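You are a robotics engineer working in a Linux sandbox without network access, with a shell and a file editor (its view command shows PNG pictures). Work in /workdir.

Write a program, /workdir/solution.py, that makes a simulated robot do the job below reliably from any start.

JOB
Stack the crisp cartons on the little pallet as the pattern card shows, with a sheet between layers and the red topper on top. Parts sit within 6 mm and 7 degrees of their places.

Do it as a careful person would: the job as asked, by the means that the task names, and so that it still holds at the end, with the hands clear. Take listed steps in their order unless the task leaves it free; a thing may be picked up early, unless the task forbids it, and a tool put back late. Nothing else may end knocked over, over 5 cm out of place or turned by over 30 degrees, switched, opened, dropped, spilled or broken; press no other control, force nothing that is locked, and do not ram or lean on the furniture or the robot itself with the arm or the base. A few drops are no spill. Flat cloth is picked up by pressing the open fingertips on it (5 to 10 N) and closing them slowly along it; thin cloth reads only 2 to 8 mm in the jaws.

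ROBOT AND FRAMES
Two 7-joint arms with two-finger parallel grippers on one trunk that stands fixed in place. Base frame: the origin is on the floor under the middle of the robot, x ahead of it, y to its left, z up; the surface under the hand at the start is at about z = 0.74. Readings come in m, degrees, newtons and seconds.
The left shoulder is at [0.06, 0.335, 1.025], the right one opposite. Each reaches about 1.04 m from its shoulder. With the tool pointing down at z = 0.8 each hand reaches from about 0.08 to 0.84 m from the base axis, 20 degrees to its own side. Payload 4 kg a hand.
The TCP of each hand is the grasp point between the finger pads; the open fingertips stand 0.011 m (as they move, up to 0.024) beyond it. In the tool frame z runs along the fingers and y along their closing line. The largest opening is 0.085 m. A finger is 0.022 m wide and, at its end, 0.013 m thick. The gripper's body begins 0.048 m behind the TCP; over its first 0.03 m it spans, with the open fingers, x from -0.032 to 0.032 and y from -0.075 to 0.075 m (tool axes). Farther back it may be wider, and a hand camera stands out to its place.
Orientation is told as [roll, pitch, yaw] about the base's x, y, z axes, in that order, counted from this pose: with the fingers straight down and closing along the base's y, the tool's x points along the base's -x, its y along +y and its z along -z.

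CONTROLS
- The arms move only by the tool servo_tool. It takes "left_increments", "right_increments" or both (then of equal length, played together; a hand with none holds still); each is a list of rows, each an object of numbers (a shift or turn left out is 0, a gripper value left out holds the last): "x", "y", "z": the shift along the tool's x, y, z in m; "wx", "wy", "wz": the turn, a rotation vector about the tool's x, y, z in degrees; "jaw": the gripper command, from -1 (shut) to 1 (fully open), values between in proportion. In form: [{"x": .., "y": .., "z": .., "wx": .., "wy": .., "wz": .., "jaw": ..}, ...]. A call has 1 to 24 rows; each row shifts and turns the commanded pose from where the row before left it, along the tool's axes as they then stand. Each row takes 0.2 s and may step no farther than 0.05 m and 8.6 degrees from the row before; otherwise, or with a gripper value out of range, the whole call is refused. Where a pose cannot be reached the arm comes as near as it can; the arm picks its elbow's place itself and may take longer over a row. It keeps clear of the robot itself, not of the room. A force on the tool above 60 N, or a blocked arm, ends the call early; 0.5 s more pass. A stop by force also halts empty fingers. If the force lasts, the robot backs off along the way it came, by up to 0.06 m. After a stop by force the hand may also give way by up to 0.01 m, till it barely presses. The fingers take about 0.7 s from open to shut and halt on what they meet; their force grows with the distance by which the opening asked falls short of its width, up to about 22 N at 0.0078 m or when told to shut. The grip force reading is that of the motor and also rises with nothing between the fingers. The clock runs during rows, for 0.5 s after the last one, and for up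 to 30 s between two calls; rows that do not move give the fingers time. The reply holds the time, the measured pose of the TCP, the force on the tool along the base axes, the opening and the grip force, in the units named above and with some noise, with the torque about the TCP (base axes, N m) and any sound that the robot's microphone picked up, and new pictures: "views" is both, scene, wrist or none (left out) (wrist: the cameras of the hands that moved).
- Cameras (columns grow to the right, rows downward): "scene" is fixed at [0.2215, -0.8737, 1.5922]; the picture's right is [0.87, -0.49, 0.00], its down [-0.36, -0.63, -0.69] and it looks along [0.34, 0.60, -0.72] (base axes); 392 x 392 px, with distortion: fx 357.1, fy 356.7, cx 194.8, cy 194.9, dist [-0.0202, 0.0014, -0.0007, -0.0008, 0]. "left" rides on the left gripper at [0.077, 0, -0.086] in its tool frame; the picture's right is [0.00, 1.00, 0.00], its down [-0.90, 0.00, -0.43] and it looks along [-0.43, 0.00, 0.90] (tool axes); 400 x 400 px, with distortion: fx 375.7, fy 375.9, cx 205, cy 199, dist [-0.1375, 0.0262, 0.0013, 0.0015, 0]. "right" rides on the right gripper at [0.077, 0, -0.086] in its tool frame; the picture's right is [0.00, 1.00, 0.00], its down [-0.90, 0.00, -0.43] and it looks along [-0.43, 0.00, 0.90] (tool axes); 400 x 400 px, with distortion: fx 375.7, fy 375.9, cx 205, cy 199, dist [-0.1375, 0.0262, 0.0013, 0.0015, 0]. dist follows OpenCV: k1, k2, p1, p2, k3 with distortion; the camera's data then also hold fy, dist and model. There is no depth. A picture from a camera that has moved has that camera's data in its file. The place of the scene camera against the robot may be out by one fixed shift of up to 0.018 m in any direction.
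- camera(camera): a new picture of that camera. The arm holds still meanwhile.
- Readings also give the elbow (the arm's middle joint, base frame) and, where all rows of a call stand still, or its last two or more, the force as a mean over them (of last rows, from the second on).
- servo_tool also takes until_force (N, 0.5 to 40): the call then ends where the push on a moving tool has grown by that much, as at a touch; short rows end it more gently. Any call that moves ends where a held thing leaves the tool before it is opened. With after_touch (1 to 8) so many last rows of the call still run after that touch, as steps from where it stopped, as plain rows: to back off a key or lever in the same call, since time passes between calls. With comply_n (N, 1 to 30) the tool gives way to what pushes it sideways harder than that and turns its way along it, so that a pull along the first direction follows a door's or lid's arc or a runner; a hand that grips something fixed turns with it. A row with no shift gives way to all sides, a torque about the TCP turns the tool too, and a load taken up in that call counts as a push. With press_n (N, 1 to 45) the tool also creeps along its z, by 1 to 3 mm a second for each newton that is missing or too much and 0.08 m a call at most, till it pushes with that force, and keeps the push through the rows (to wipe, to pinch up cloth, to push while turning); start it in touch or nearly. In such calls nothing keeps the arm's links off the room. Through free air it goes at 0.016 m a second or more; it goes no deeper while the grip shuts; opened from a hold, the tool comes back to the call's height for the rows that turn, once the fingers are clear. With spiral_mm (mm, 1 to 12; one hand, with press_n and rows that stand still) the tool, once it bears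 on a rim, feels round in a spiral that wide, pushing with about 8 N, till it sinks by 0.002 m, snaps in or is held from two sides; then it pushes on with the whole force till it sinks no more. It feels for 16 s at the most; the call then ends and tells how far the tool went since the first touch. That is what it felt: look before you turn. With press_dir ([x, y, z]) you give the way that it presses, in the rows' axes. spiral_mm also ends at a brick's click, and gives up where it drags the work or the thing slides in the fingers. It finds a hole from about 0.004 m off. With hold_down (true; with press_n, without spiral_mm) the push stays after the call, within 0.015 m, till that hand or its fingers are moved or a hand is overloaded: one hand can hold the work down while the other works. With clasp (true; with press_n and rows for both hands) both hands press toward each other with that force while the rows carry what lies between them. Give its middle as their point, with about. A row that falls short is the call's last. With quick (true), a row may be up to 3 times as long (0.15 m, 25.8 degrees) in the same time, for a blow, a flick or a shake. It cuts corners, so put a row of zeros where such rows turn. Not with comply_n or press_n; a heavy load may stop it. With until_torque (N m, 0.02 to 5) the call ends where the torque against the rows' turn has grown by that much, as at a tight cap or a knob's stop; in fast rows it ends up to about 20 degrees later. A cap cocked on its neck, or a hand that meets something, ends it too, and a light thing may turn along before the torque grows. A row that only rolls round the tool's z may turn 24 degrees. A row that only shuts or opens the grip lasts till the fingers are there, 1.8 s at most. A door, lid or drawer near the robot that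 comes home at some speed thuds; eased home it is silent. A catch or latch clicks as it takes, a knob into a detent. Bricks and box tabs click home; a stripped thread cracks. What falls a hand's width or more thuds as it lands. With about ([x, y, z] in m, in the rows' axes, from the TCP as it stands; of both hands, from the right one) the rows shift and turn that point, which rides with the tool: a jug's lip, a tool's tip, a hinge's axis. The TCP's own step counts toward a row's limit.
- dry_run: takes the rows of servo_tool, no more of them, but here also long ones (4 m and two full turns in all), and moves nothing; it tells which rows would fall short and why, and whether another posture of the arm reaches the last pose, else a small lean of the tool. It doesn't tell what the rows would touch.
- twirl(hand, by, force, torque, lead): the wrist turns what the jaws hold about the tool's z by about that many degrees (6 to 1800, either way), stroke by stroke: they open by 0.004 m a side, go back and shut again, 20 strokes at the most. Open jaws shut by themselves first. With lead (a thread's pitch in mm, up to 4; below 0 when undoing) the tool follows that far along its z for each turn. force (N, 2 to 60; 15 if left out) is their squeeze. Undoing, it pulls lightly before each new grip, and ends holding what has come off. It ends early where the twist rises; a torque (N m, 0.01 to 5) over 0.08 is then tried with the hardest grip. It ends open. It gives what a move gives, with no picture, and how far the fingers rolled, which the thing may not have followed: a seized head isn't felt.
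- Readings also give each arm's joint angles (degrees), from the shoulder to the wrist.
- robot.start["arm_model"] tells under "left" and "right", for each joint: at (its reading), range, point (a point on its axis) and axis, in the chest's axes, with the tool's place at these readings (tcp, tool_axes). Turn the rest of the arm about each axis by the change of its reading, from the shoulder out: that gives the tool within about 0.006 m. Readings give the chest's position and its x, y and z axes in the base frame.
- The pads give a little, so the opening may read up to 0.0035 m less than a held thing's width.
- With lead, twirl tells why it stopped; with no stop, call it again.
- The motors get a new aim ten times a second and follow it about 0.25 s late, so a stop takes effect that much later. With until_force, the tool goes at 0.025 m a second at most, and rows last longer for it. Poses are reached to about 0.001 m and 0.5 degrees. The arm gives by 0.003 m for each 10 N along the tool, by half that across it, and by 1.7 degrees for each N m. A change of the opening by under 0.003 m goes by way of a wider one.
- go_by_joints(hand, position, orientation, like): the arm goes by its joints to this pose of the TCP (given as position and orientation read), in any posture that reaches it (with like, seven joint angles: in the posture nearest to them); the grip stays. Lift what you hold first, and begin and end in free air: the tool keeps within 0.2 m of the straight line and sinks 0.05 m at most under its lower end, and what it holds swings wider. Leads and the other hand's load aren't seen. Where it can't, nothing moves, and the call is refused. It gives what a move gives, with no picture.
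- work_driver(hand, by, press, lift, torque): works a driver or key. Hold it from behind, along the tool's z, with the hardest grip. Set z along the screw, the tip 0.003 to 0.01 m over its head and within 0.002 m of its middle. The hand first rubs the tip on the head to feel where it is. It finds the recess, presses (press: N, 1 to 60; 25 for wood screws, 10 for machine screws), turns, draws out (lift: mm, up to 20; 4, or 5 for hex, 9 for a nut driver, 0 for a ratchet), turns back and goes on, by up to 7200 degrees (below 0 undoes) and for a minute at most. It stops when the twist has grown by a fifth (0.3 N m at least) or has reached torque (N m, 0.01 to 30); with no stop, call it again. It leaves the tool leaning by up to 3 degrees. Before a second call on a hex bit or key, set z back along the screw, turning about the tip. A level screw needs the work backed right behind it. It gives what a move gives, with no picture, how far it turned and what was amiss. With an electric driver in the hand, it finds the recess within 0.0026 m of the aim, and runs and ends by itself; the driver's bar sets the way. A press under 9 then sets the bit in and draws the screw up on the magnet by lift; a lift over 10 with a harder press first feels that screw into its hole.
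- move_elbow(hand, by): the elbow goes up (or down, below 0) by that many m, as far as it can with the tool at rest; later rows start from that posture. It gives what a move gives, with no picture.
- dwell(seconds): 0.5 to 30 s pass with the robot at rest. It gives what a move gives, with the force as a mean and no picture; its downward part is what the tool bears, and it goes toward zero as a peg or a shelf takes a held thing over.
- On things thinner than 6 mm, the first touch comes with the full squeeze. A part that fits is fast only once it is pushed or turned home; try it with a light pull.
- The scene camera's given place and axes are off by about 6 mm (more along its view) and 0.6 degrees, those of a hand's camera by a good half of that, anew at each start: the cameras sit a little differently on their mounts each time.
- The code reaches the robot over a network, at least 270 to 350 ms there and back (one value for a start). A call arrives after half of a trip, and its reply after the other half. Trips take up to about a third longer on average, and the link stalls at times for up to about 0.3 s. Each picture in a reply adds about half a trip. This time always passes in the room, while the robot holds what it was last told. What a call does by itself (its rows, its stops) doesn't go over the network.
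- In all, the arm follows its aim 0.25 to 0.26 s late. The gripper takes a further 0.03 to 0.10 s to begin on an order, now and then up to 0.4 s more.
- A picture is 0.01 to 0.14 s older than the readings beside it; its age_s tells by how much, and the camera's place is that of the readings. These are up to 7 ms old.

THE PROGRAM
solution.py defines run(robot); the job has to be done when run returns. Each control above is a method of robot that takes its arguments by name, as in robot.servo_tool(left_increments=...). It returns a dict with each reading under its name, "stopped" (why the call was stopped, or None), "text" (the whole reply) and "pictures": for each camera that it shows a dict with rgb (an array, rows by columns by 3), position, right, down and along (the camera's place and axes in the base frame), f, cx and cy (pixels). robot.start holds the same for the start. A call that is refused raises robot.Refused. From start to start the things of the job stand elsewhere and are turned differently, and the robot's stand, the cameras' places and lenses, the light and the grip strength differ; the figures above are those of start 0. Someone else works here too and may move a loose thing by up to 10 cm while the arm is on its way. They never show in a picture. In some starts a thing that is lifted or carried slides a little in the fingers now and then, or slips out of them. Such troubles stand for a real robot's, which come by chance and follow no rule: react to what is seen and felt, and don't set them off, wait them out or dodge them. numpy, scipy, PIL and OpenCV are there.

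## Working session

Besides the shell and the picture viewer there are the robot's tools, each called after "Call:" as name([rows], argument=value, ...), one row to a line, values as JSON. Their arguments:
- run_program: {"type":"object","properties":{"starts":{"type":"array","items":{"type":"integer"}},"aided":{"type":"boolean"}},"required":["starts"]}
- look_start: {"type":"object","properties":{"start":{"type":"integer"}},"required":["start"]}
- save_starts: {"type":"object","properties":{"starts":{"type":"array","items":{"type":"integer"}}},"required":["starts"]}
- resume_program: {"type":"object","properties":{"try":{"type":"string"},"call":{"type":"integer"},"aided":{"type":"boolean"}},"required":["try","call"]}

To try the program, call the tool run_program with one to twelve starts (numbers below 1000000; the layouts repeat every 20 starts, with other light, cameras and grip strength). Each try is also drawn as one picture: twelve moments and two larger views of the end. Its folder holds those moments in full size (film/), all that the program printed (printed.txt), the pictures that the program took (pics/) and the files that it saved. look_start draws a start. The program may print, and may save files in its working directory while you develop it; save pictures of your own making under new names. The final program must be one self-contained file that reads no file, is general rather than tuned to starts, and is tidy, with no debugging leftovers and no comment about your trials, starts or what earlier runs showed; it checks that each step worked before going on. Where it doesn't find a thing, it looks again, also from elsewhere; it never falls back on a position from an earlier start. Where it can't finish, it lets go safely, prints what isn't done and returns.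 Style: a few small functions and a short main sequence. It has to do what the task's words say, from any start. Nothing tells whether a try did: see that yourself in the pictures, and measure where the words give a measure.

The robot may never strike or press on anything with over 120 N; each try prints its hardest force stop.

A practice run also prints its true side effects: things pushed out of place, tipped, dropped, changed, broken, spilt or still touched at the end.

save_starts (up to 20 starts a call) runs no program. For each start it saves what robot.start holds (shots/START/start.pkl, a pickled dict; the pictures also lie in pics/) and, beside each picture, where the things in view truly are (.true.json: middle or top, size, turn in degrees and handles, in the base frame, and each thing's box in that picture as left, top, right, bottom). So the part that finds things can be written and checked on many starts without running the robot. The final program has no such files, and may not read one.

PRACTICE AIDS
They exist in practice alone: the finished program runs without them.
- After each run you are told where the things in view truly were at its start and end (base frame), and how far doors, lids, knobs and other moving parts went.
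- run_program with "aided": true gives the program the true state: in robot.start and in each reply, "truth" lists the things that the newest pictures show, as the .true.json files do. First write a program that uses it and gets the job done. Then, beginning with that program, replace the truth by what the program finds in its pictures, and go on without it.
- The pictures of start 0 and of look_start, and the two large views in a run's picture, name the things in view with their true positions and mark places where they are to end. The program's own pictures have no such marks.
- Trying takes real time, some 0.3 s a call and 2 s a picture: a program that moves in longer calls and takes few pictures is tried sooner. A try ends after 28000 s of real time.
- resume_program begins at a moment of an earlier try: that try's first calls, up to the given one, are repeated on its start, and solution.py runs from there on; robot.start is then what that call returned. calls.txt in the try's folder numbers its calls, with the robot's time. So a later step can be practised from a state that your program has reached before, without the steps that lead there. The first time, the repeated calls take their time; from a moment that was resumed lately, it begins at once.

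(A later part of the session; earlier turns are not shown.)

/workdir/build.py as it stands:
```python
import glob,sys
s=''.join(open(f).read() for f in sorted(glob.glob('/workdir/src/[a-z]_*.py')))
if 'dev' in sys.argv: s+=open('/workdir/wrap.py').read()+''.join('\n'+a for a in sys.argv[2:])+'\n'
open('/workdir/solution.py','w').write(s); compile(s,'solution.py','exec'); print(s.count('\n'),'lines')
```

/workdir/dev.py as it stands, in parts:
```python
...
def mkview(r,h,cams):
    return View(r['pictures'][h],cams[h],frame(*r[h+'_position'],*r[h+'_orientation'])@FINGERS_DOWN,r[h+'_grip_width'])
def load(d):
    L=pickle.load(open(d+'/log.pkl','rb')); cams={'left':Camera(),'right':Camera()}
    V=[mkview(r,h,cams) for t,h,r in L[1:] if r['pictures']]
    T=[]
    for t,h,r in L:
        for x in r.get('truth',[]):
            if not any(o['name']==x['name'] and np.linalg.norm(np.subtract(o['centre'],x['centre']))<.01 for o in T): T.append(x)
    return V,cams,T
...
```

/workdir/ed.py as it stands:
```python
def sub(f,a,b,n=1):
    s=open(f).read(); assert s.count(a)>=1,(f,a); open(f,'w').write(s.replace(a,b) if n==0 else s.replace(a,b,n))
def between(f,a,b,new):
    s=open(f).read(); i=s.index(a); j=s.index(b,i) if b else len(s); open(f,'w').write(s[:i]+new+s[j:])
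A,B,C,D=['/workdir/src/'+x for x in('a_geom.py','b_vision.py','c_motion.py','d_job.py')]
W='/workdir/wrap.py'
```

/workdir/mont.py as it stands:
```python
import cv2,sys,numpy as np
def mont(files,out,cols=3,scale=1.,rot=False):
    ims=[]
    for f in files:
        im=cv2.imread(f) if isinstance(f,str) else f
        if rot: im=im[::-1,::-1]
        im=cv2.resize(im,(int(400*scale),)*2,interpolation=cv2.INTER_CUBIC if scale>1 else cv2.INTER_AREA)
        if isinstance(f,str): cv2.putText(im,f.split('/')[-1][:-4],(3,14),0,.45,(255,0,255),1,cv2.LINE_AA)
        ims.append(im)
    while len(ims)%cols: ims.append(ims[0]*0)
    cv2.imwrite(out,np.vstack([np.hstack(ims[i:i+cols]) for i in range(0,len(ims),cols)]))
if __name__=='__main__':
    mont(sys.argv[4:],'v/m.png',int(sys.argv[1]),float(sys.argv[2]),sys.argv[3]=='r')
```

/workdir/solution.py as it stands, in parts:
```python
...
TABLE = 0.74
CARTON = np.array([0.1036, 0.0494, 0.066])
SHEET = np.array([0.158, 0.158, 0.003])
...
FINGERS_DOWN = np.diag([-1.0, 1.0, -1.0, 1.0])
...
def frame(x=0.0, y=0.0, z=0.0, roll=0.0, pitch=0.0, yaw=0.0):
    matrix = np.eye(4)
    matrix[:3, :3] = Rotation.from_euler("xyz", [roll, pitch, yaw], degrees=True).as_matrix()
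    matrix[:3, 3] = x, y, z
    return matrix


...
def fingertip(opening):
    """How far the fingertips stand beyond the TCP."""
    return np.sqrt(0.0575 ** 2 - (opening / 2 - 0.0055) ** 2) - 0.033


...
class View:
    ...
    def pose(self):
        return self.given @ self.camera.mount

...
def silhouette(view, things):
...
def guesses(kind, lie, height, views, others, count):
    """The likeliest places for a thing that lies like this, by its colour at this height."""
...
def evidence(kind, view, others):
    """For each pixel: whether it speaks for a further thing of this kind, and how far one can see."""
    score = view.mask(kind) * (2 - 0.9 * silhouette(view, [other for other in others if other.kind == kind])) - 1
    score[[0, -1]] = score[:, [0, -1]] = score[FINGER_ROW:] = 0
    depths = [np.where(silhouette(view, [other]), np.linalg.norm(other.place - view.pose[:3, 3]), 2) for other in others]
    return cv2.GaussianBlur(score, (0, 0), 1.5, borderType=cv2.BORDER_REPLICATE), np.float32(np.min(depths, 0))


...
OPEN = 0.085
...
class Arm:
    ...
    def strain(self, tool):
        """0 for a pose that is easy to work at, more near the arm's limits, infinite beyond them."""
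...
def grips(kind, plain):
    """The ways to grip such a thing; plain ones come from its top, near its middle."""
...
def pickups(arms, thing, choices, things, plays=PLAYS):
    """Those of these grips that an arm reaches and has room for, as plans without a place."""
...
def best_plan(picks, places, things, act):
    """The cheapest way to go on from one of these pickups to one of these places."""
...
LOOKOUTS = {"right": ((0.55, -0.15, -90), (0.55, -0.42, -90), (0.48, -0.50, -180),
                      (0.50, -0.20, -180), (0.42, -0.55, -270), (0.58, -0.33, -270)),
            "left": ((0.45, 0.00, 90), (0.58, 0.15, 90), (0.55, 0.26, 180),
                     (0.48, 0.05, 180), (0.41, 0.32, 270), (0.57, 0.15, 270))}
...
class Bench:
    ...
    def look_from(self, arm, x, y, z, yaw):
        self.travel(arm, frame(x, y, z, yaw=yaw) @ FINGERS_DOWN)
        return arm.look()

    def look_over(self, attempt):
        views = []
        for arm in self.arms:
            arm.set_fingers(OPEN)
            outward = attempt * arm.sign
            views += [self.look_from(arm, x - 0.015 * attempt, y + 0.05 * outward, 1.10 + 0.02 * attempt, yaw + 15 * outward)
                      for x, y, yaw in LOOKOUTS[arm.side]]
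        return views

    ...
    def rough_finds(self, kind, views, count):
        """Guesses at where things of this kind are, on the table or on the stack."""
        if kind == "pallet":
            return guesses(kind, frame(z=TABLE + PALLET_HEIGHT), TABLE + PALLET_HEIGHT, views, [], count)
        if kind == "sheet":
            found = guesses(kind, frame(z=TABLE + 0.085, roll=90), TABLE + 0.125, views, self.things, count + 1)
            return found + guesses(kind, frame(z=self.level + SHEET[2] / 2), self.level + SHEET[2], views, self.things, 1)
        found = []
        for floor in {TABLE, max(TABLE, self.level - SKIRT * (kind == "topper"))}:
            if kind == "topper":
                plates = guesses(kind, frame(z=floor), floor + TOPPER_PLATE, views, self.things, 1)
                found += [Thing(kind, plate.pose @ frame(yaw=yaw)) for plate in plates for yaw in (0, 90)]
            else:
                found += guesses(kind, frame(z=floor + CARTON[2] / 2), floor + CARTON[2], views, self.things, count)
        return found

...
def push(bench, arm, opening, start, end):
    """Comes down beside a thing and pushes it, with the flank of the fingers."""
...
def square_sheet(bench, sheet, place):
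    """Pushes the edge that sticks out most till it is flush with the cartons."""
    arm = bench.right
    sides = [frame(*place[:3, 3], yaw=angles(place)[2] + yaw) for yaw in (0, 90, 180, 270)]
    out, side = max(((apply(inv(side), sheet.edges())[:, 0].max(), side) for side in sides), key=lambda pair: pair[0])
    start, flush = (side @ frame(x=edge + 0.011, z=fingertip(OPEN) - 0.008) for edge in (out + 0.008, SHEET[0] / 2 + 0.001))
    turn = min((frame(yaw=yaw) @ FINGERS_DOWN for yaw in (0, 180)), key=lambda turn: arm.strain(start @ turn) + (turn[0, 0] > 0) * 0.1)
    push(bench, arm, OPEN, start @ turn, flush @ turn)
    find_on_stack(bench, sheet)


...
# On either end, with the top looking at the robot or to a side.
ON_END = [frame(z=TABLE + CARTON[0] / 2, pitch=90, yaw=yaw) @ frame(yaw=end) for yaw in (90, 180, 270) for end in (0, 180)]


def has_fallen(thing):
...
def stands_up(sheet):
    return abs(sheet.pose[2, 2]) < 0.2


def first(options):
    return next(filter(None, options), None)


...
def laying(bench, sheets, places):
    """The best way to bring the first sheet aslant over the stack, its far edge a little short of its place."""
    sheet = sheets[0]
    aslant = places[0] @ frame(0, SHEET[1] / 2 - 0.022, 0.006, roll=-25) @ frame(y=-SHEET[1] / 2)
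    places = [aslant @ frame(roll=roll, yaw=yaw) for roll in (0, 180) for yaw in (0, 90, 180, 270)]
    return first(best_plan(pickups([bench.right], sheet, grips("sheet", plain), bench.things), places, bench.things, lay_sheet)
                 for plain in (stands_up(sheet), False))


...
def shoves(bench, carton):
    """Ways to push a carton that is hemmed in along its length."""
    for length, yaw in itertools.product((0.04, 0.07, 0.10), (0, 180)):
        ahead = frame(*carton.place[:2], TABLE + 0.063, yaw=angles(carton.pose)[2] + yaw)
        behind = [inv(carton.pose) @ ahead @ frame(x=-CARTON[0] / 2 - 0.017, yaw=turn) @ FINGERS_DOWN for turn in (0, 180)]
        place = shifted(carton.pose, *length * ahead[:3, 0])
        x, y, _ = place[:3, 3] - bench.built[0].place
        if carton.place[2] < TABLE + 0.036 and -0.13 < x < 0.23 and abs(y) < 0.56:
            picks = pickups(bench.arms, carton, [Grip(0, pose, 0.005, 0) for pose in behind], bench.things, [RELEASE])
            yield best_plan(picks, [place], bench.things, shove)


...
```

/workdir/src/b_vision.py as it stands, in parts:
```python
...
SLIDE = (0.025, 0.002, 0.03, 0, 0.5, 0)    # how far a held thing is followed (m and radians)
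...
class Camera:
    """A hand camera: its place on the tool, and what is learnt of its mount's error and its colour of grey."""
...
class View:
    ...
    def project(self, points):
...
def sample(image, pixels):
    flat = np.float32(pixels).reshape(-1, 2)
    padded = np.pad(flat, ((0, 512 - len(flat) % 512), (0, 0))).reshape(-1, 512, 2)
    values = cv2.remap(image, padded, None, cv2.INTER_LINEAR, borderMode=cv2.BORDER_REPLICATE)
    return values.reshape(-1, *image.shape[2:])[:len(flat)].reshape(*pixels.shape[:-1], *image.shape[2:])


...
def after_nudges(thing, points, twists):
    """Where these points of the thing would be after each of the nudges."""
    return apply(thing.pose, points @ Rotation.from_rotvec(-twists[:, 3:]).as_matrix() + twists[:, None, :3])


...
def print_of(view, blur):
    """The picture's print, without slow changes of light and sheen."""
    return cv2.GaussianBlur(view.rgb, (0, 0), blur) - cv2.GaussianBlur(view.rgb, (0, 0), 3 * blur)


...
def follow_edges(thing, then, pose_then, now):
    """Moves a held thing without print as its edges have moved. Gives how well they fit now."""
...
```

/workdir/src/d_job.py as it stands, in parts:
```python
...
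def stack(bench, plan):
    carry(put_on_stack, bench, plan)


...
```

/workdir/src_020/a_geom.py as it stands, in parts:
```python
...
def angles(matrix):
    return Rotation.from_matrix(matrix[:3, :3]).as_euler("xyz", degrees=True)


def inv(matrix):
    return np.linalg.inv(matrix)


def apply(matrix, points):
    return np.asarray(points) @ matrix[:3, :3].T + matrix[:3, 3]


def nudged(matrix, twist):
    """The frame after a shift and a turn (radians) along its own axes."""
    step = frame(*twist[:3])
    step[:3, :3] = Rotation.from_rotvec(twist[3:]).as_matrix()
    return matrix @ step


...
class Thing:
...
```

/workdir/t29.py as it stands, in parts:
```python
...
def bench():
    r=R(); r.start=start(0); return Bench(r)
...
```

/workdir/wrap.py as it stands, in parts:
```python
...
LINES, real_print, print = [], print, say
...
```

```bash
cd /workdir && export OMP_NUM_THREADS=1 && cat > t55.py <<'EOF'
from dev import *
np.set_printoptions(precision=1,suppress=True,linewidth=220)
def follow2(thing, then, pose_then, now, skip):
    middle, size = thing.shape[-1]
    grid = np.meshgrid(np.linspace(-0.44, 0.44, 36), np.linspace(-0.37, 0.37, 16), 0.5)
    points = middle + np.stack(grid, -1).reshape(-1, 3) * size
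    pixels = then.project(apply(pose_then, points))
    shown = np.maximum(pixels, now.project(apply(thing.pose, points)))[:, 1] < 350
    points, pixels = points[shown], pixels[shown]
    random, centre = np.random.default_rng(0), points.mean(0)
    for scale in 0.6 ** np.arange(skip,8):
        twists = random.uniform(-scale, scale, (5000 if scale == 1 else 500, 6)) * SLIDE
        twists[0] = 0
        twists[:, :3] += centre - Rotation.from_rotvec(twists[:, 3:]).apply(centre)
        known = sample(print_of(then, 2 + 7 * scale), pixels)
        seen = sample(print_of(now, 2 + 7 * scale), now.project(after_nudges(thing, points, twists)))
        known, seen = known - known.mean(0), seen - seen.mean(1, keepdims=True)
        alike = (known * seen).sum((1, 2)) / np.sqrt((known ** 2).sum() * (seen ** 2).sum((1, 2)) + 1)
        thing.pose = nudged(thing.pose, twists[alike.argmax()])
    return alike.max()
R=[]
for f in sorted(glob.glob('firsts/follow*.pkl')):
    for d,n,k,ra,rb in pickle.load(open(f,'rb')):
        h=list(ra['pictures'])[0]; c=Camera(); c.mount=k['mount']; c.greys=[k['grey']]*8
        a,b=(mkview(r,h,{h:c}) for r in (ra,rb))
        out=[]
        for skip in (0,3):
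            t=Thing(k['kind'],k['before']); t0=time.time()
            al=follow2(t,a,k['then'],b,skip); e=inv(k['before'])@t.pose
            out.append((al,np.r_[e[:3,3]*1e3,angles(e)],time.time()-t0))
        R.append(out)
        if min(out[0][0],out[1][0])<0.92 or np.abs(out[0][1]-out[1][1]).max()>1.2: print(d,n,k['kind'],*['%.2f %s'%o[:2] for o in out])
print(len(R),np.mean([[o[2] for o in r] for r in R],0))
EOF
time python3 t55.py
```

```text
020_start805 273 green 0.29 [-14.    0.8  -9.4   0.  -24.7  -0. ] 0.96 [ 0.6  0.1 -0.4  0.  -0.9 -0. ]
020_start805 423 blue 0.96 [-0.9  0.   0.2 -0.   0.3 -0. ] 0.97 [ 0.7  0.2 -0.1 -0.  -0.1  0. ]
020_start805 429 blue 0.90 [ 0.7  0.6 -0.5  0.  -0.6 -0. ] 0.97 [-1.8  0.1  0.   0.   0.1  0. ]
292 [1.5 0.4]
real	9m20.914s
user	8m16.102s
sys	1m6.584s
```

```bash
cd /workdir && python3 - <<'EOF'
from ed import *
between(B,'def follow_slide(','def follow_edges(','''def match_print(thing, points, then, pixels, now, scales):
    """Searches ever more finely for the pose at which these points look as those pixels did then."""
    twin, random, centre = Thing(thing.kind, thing.pose), np.random.default_rng(0), points.mean(0)
    for scale in scales:
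        twists = random.uniform(-scale, scale, (5000 if scale == 1 else 500, 6)) * SLIDE
        twists[0] = 0
        twists[:, :3] += centre - Rotation.from_rotvec(twists[:, 3:]).apply(centre)
        known = sample(print_of(then, 2 + 7 * scale), pixels)
        seen = sample(print_of(now, 2 + 7 * scale), now.project(after_nudges(twin, points, twists)))
        known, seen = known - known.mean(0), seen - seen.mean(1, keepdims=True)
        alike = (known * seen).sum((1, 2)) / np.sqrt((known ** 2).sum() * (seen ** 2).sum((1, 2)) + 1)
        twin.pose = nudged(twin.pose, twists[alike.argmax()])
    return alike.max(), twin.pose


def follow_slide(thing, then, pose_then, now):
    """Moves a held thing till its print looks now as it did then. Gives how alike they are."""
    middle, size = thing.shape[-1]
    grid = np.meshgrid(np.linspace(-0.44, 0.44, 36), np.linspace(-0.37, 0.37, 16), 0.5)
    points = middle + np.stack(grid, -1).reshape(-1, 3) * size
    pixels = then.project(apply(pose_then, points))
    shown = np.maximum(pixels, now.project(apply(thing.pose, points)))[:, 1] < 350
    matches = []
    for coarsest in (3, 1, 0):
        matches.append(match_print(thing, points[shown], then, pixels[shown], now, 0.6 ** np.arange(coarsest, 8)))
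        if matches[-1][0] > 0.95:
            break
    alike, thing.pose = max(matches, key=lambda match: match[0])
    return alike


''')
EOF
awk 'length>120{print FILENAME":"FNR": "length}' src/*.py; python3 -m pyflakes --version 2>&1 | head -1; ls shots | head -80 | tr '\n' ' '; cat shots/0/pics/000_scene.true.json | head -c 1500
```

```text
src/b_vision.py:399: 121
src/d_job.py:55: 125
src/d_job.py:69: 122
src/d_job.py:336: 124
src/d_job.py:337: 135
src/d_job.py:360: 123
src/d_job.py:392: 127
src/d_job.py:410: 123
python3.13: No module named pyflakes
0 1 10 11 12 13 14 15 16 17 18 19 2 2000 2001 2002 2003 2004 2005 2006 2007 2008 2009 2010 2011 2012 2013 2014 2015 2016 2017 2018 2019 2020 2021 2022 2023 2024 2025 2026 2027 2028 2029 2030 2031 2032 2033 2034 2035 2036 2037 2038 2039 2040 2041 2042 2043 2044 2045 2046 2047 2048 2049 2050 2051 2052 2053 2054 2055 2056 2057 2058 2059 2060 2061 2062 2063 2064 2065 2066 {"time_s": 0.0, "things": [{"name": "orange crisp carton", "centre": [0.377, 0.033, 0.773], "size": [0.104, 0.05, 0.066], "yaw": -95.0, "tilt": 0, "foot_top_z": [0.74, 0.806], "box": [86, 158, 113, 196]}, {"name": "orange crisp carton", "centre": [0.486, -0.341, 0.773], "size": [0.104, 0.05, 0.066], "yaw": -89.0, "tilt": 0, "foot_top_z": [0.74, 0.806], "box": [164, 220, 199, 267]}, {"name": "orange crisp carton", "centre": [0.542, 0.16, 0.773], "size": [0.104, 0.05, 0.066], "yaw": -88.0, "tilt": 0, "foot_top_z": [0.74, 0.806], "box": [118, 127, 143, 158]}, {"name": "orange crisp carton", "centre": [0.683, 0.047, 0.773], "size": [0.104, 0.05, 0.066], "yaw": -87.0, "tilt": 0, "foot_top_z": [0.74, 0.806], "box": [166, 130, 191, 163]}, {"name": "tier sheet", "centre": [0.615, -0.18, 0.825], "size": [0.158, 0.158, 0.003], "yaw": -90.0, "tilt": 90, "foot_top_z":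 [0.746, 0.904], "box": [180, 145, 207, 212]}, {"name": "green crisp carton", "centre": [0.395, 0.206, 0.773], "size": [0.104, 0.05, 0.066], "yaw": -101.0, "tilt": 0, "foot_top_z": [0.74, 0.806], "box": [78, 130, 99, 163]}, {"name": "green crisp carton", "centre": [0.561, 0.021, 0.773], "size": [0.104, 0.05, 0.066], "yaw": -85.0, "tilt": 0, "foot_top_z": [0.74, 0.806], "box": [137, 144, 166, 178]}, {"name": "green crisp carton", "centre": [0.373, -0.51, 0.773], "size": [0.104, 0.05, 0.066], "yaw": -92.0, "tilt": 0, "foot_top_z": [0.74, 0.806], "box": [154, 283, 191, 340]}, {"name": "green crisp carton", "centre": [0.638, 0.1
```

```bash
cd /workdir && python3 - <<'EOF'
import json,glob,cv2,numpy as np
from mont import mont
ims=[]
for s in list(range(20))+[2000+i for i in range(0,16)]:
    best=None
    for c in ('scene','left','right'):
        T=json.load(open(f'shots/{s}/pics/000_{c}.true.json'))['things']
        for t in T:
            if 'card' in t['name']:
                b=t['box']; a=(b[2]-b[0])*(b[3]-b[1])
                if best is None or a>best[0]: best=(a,c,b,t)
    if best:
        im=cv2.imread(f'shots/{s}/pics/000_{best[1]}.png'); b=np.clip(best[2],0,399)
        ims.append(cv2.resize(im[max(b[1]-3,0):b[3]+3,max(b[0]-3,0):b[2]+3],(200,200),interpolation=cv2.INTER_CUBIC))
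        if s<3: print(s,best)
print(len(ims))
if ims: mont(ims,'v/m.png',6,1)
else: print({t['name'] for t in T})
EOF
```

```text
6
```

View /workdir/v/m.png

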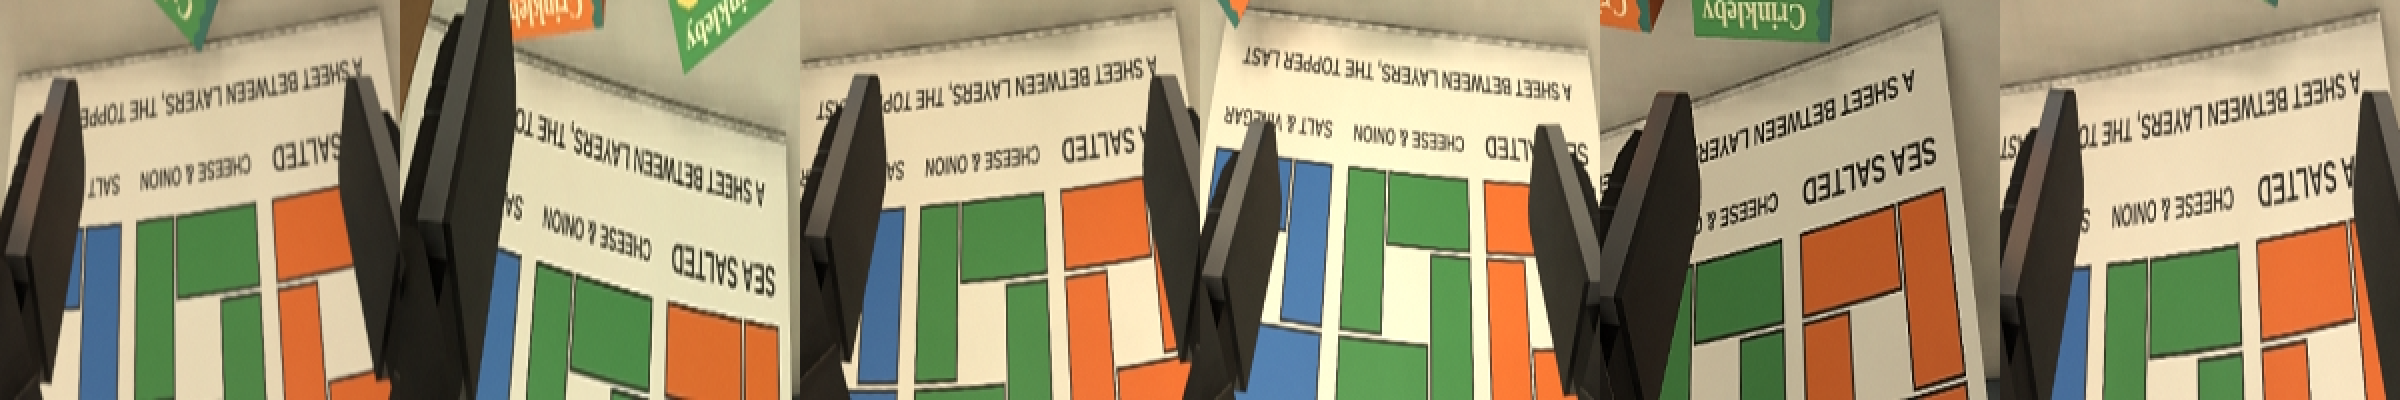

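View /workdir/start0/pics/000_scene.png

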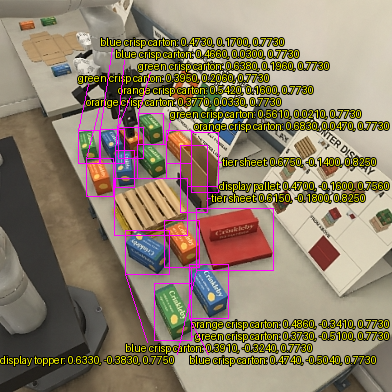

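```bash
cd /workdir && python3 - <<'EOF'
import json,glob,cv2,numpy as np
from mont import mont
ims=[]
for s in list(range(20)):
    im=cv2.imread(f'shots/{s}/pics/000_scene.png')
    ims.append(im)
mont(ims,'v/m.png',5,1)
EOF
ls firsts | grep -v follow | tr '\n' ' '; cat t43.py
```

```text
014_start602.pkl 014_start609.pkl 014_start610.pkl 014_start613.pkl 014_start614.pkl 014_start619.pkl 016_start702.pkl 016_start709.pkl 016_start719.pkl 018_start725.pkl 018_start726.pkl 018_start727.pkl 018_start728.pkl 018_start730.pkl 018_start733.pkl 018_start735.pkl 018_start736.pkl 019_start741.pkl 019_start742.pkl 019_start746.pkl 019_start748.pkl 019_start750.pkl 019_start753.pkl 019_start755.pkl 019_start758.pkl 020_start800.pkl 020_start801.pkl 020_start802.pkl 020_start803.pkl 020_start804.pkl 020_start805.pkl 020_start806.pkl 020_start807.pkl 020_start808.pkl 020_start809.pkl 020_start815.pkl 020_start818.pkl 026_start2007.pkl 026_start2009.pkl 026_start2031.pkl 026_start2041.pkl 026_start2044.pkl 026_start2047.pkl 026_start2058.pkl 026_start2092.pkl import pickle,glob,os
for f in sorted(glob.glob('runs/*/log.pkl')):
    o='firsts/%s.pkl'%f.split('/')[1]
    if os.path.exists(o): continue
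    try: L=[r for n,name,k,r in pickle.load(open(f,'rb')) if r and r.get('pictures')][:16]
    except Exception as e: print(f,e); continue
    pickle.dump([(0,'x',{},r) for r in L],open(o,'wb'))
```

View /workdir/v/m.png

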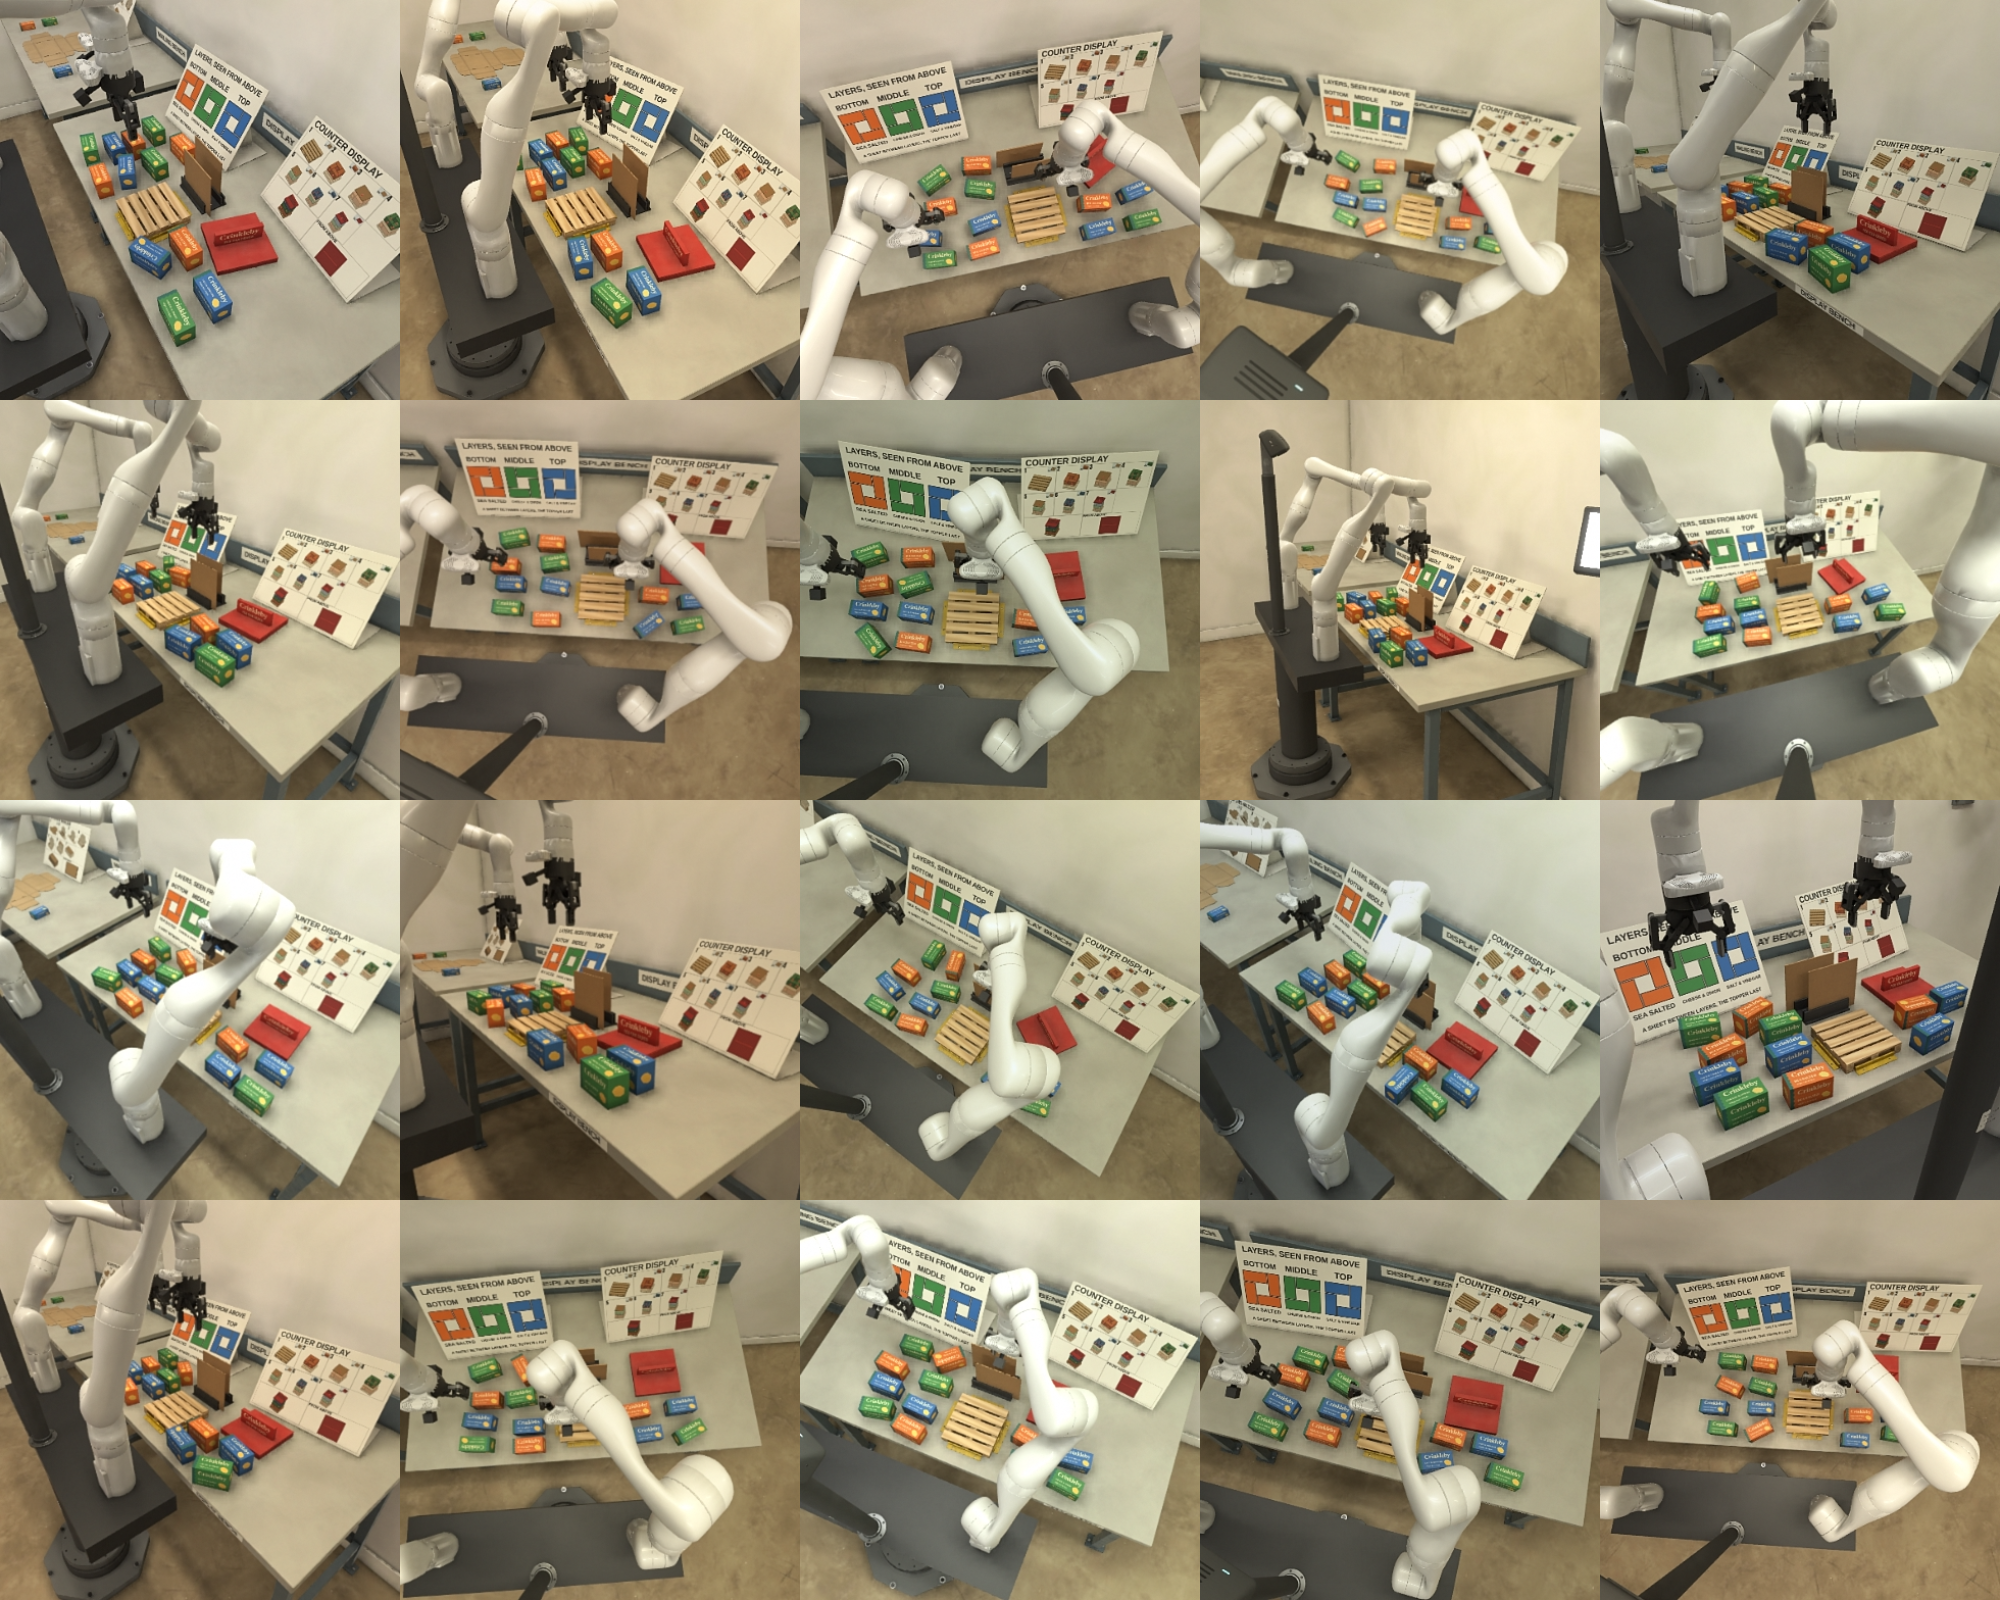

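```bash
cd /workdir && python3 - <<'EOF'
from ed import *
sub(B,'''    depths = [np.where(silhouette(view, [other]), np.linalg.norm(other.place - view.pose[:3, 3]), 2) for other in others]
''','''    eye = view.pose[:3, 3]
    depths = [np.where(silhouette(view, [other]), np.linalg.norm(other.place - eye), 2) for other in others]
''')
sub(D,'''            outward = attempt * arm.sign
            views += [self.look_from(arm, x - 0.015 * attempt, y + 0.05 * outward, 1.10 + 0.02 * attempt, yaw + 15 * outward)
                      for x, y, yaw in LOOKOUTS[arm.side]]
''','''            step = attempt * np.array([-0.015, 0.05 * arm.sign, 0.02, 15 * arm.sign])
            views += [self.look_from(arm, *(x, y, 1.10, yaw) + step) for x, y, yaw in LOOKOUTS[arm.side]]
''')
sub(D,'''            found = guesses(kind, frame(z=TABLE + 0.085, roll=90), TABLE + 0.125, views, self.things, count + 1)
            return found + guesses(kind, frame(z=self.level + SHEET[2] / 2), self.level + SHEET[2], views, self.things, 1)
''','''            standing, lying = frame(z=TABLE + 0.085, roll=90), frame(z=self.level + SHEET[2] / 2)
            return (guesses(kind, standing, TABLE + 0.125, views, self.things, count + 1)
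                    + guesses(kind, lying, self.level + SHEET[2], views, self.things, 1))
''')
between(D,'''    start, flush = (side @ frame(x=edge''','''    push(bench, arm, OPEN, start''','''    start, flush = (side @ frame(x=edge + 0.011, z=fingertip(OPEN) - 0.008)
                    for edge in (out + 0.008, SHEET[0] / 2 + 0.001))
    turn = min((frame(yaw=yaw) @ FINGERS_DOWN for yaw in (0, 180)),
               key=lambda turn: arm.strain(start @ turn) + (turn[0, 0] > 0) * 0.1)
''')
sub(D,'''ON_END = [frame(z=TABLE + CARTON[0] / 2, pitch=90, yaw=yaw) @ frame(yaw=end) for yaw in (90, 180, 270) for end in (0, 180)]
''','''ON_END = [frame(z=TABLE + CARTON[0] / 2, pitch=90, yaw=yaw) @ frame(yaw=end)
          for yaw in (90, 180, 270) for end in (0, 180)]
''')
sub(D,'''    return first(best_plan(pickups([bench.right], sheet, grips("sheet", plain), bench.things), places, bench.things, lay_sheet)
                 for plain in (stands_up(sheet), False))
''','''    choices = (pickups([bench.right], sheet, grips("sheet", plain), bench.things)
               for plain in (stands_up(sheet), False))
    return first(best_plan(picks, places, bench.things, lay_sheet) for picks in choices)
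''')
sub(D,'''        behind = [inv(carton.pose) @ ahead @ frame(x=-CARTON[0] / 2 - 0.017, yaw=turn) @ FINGERS_DOWN for turn in (0, 180)]
''','''        behind = [inv(carton.pose) @ ahead @ frame(x=-CARTON[0] / 2 - 0.017, yaw=turn) @ FINGERS_DOWN
                  for turn in (0, 180)]
''')
EOF
awk 'length>120{print FILENAME":"FNR": "length}' src/*.py
python3 build.py && python3 - <<'EOF'
import ast,re
s=open('/workdir/solution.py').read(); t=ast.parse(s)
names=[]
for n in ast.walk(t):
    if isinstance(n,(ast.FunctionDef,ast.ClassDef)): names.append(n.name)
for n in t.body:
    if isinstance(n,ast.Assign):
        for x in ast.walk(n.targets[0]):
            if isinstance(x,ast.Name): names.append(x.id)
    if isinstance(n,(ast.Import,ast.ImportFrom)): names+=[a.asname or a.name for a in n.names]
print([n for n in names if len(re.findall(r'\b'+n+r'\b',s))<2])
# unused locals
for f in ast.walk(t):
    if isinstance(f,ast.FunctionDef):
        st={x.id for x in ast.walk(f) if isinstance(x,ast.Name) and isinstance(x.ctx,ast.Store)}|{a.arg for a in f.args.args}
        ld={x.id for x in ast.walk(f) if isinstance(x,ast.Name) and isinstance(x.ctx,ast.Load)}
        if st-ld-{'_','self'}: print(f.name,st-ld-{'_'})
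print(sorted(((f.end_lineno-f.lineno+1,f.name) for f in ast.walk(t) if isinstance(f,ast.FunctionDef)),reverse=True)[:8])
EOF
cp -r src src_021; python3 build.py dev 'MAX_MISHAPS = 7' 'VIEW_CAP = 42' 'MAX_CLOCK = 3500'
```

```text
1494 lines
['run']
gripped {'thing'}
free {'thing'}
sideways {'thing'}
[(26, 'first_look'), (24, 'fit'), (22, 'strays'), (22, 'locate'), (21, 'next_step'), (20, 'pick_up'), (20, 'lay_sheet'), (16, 'rough_finds')]
1681 lines
```

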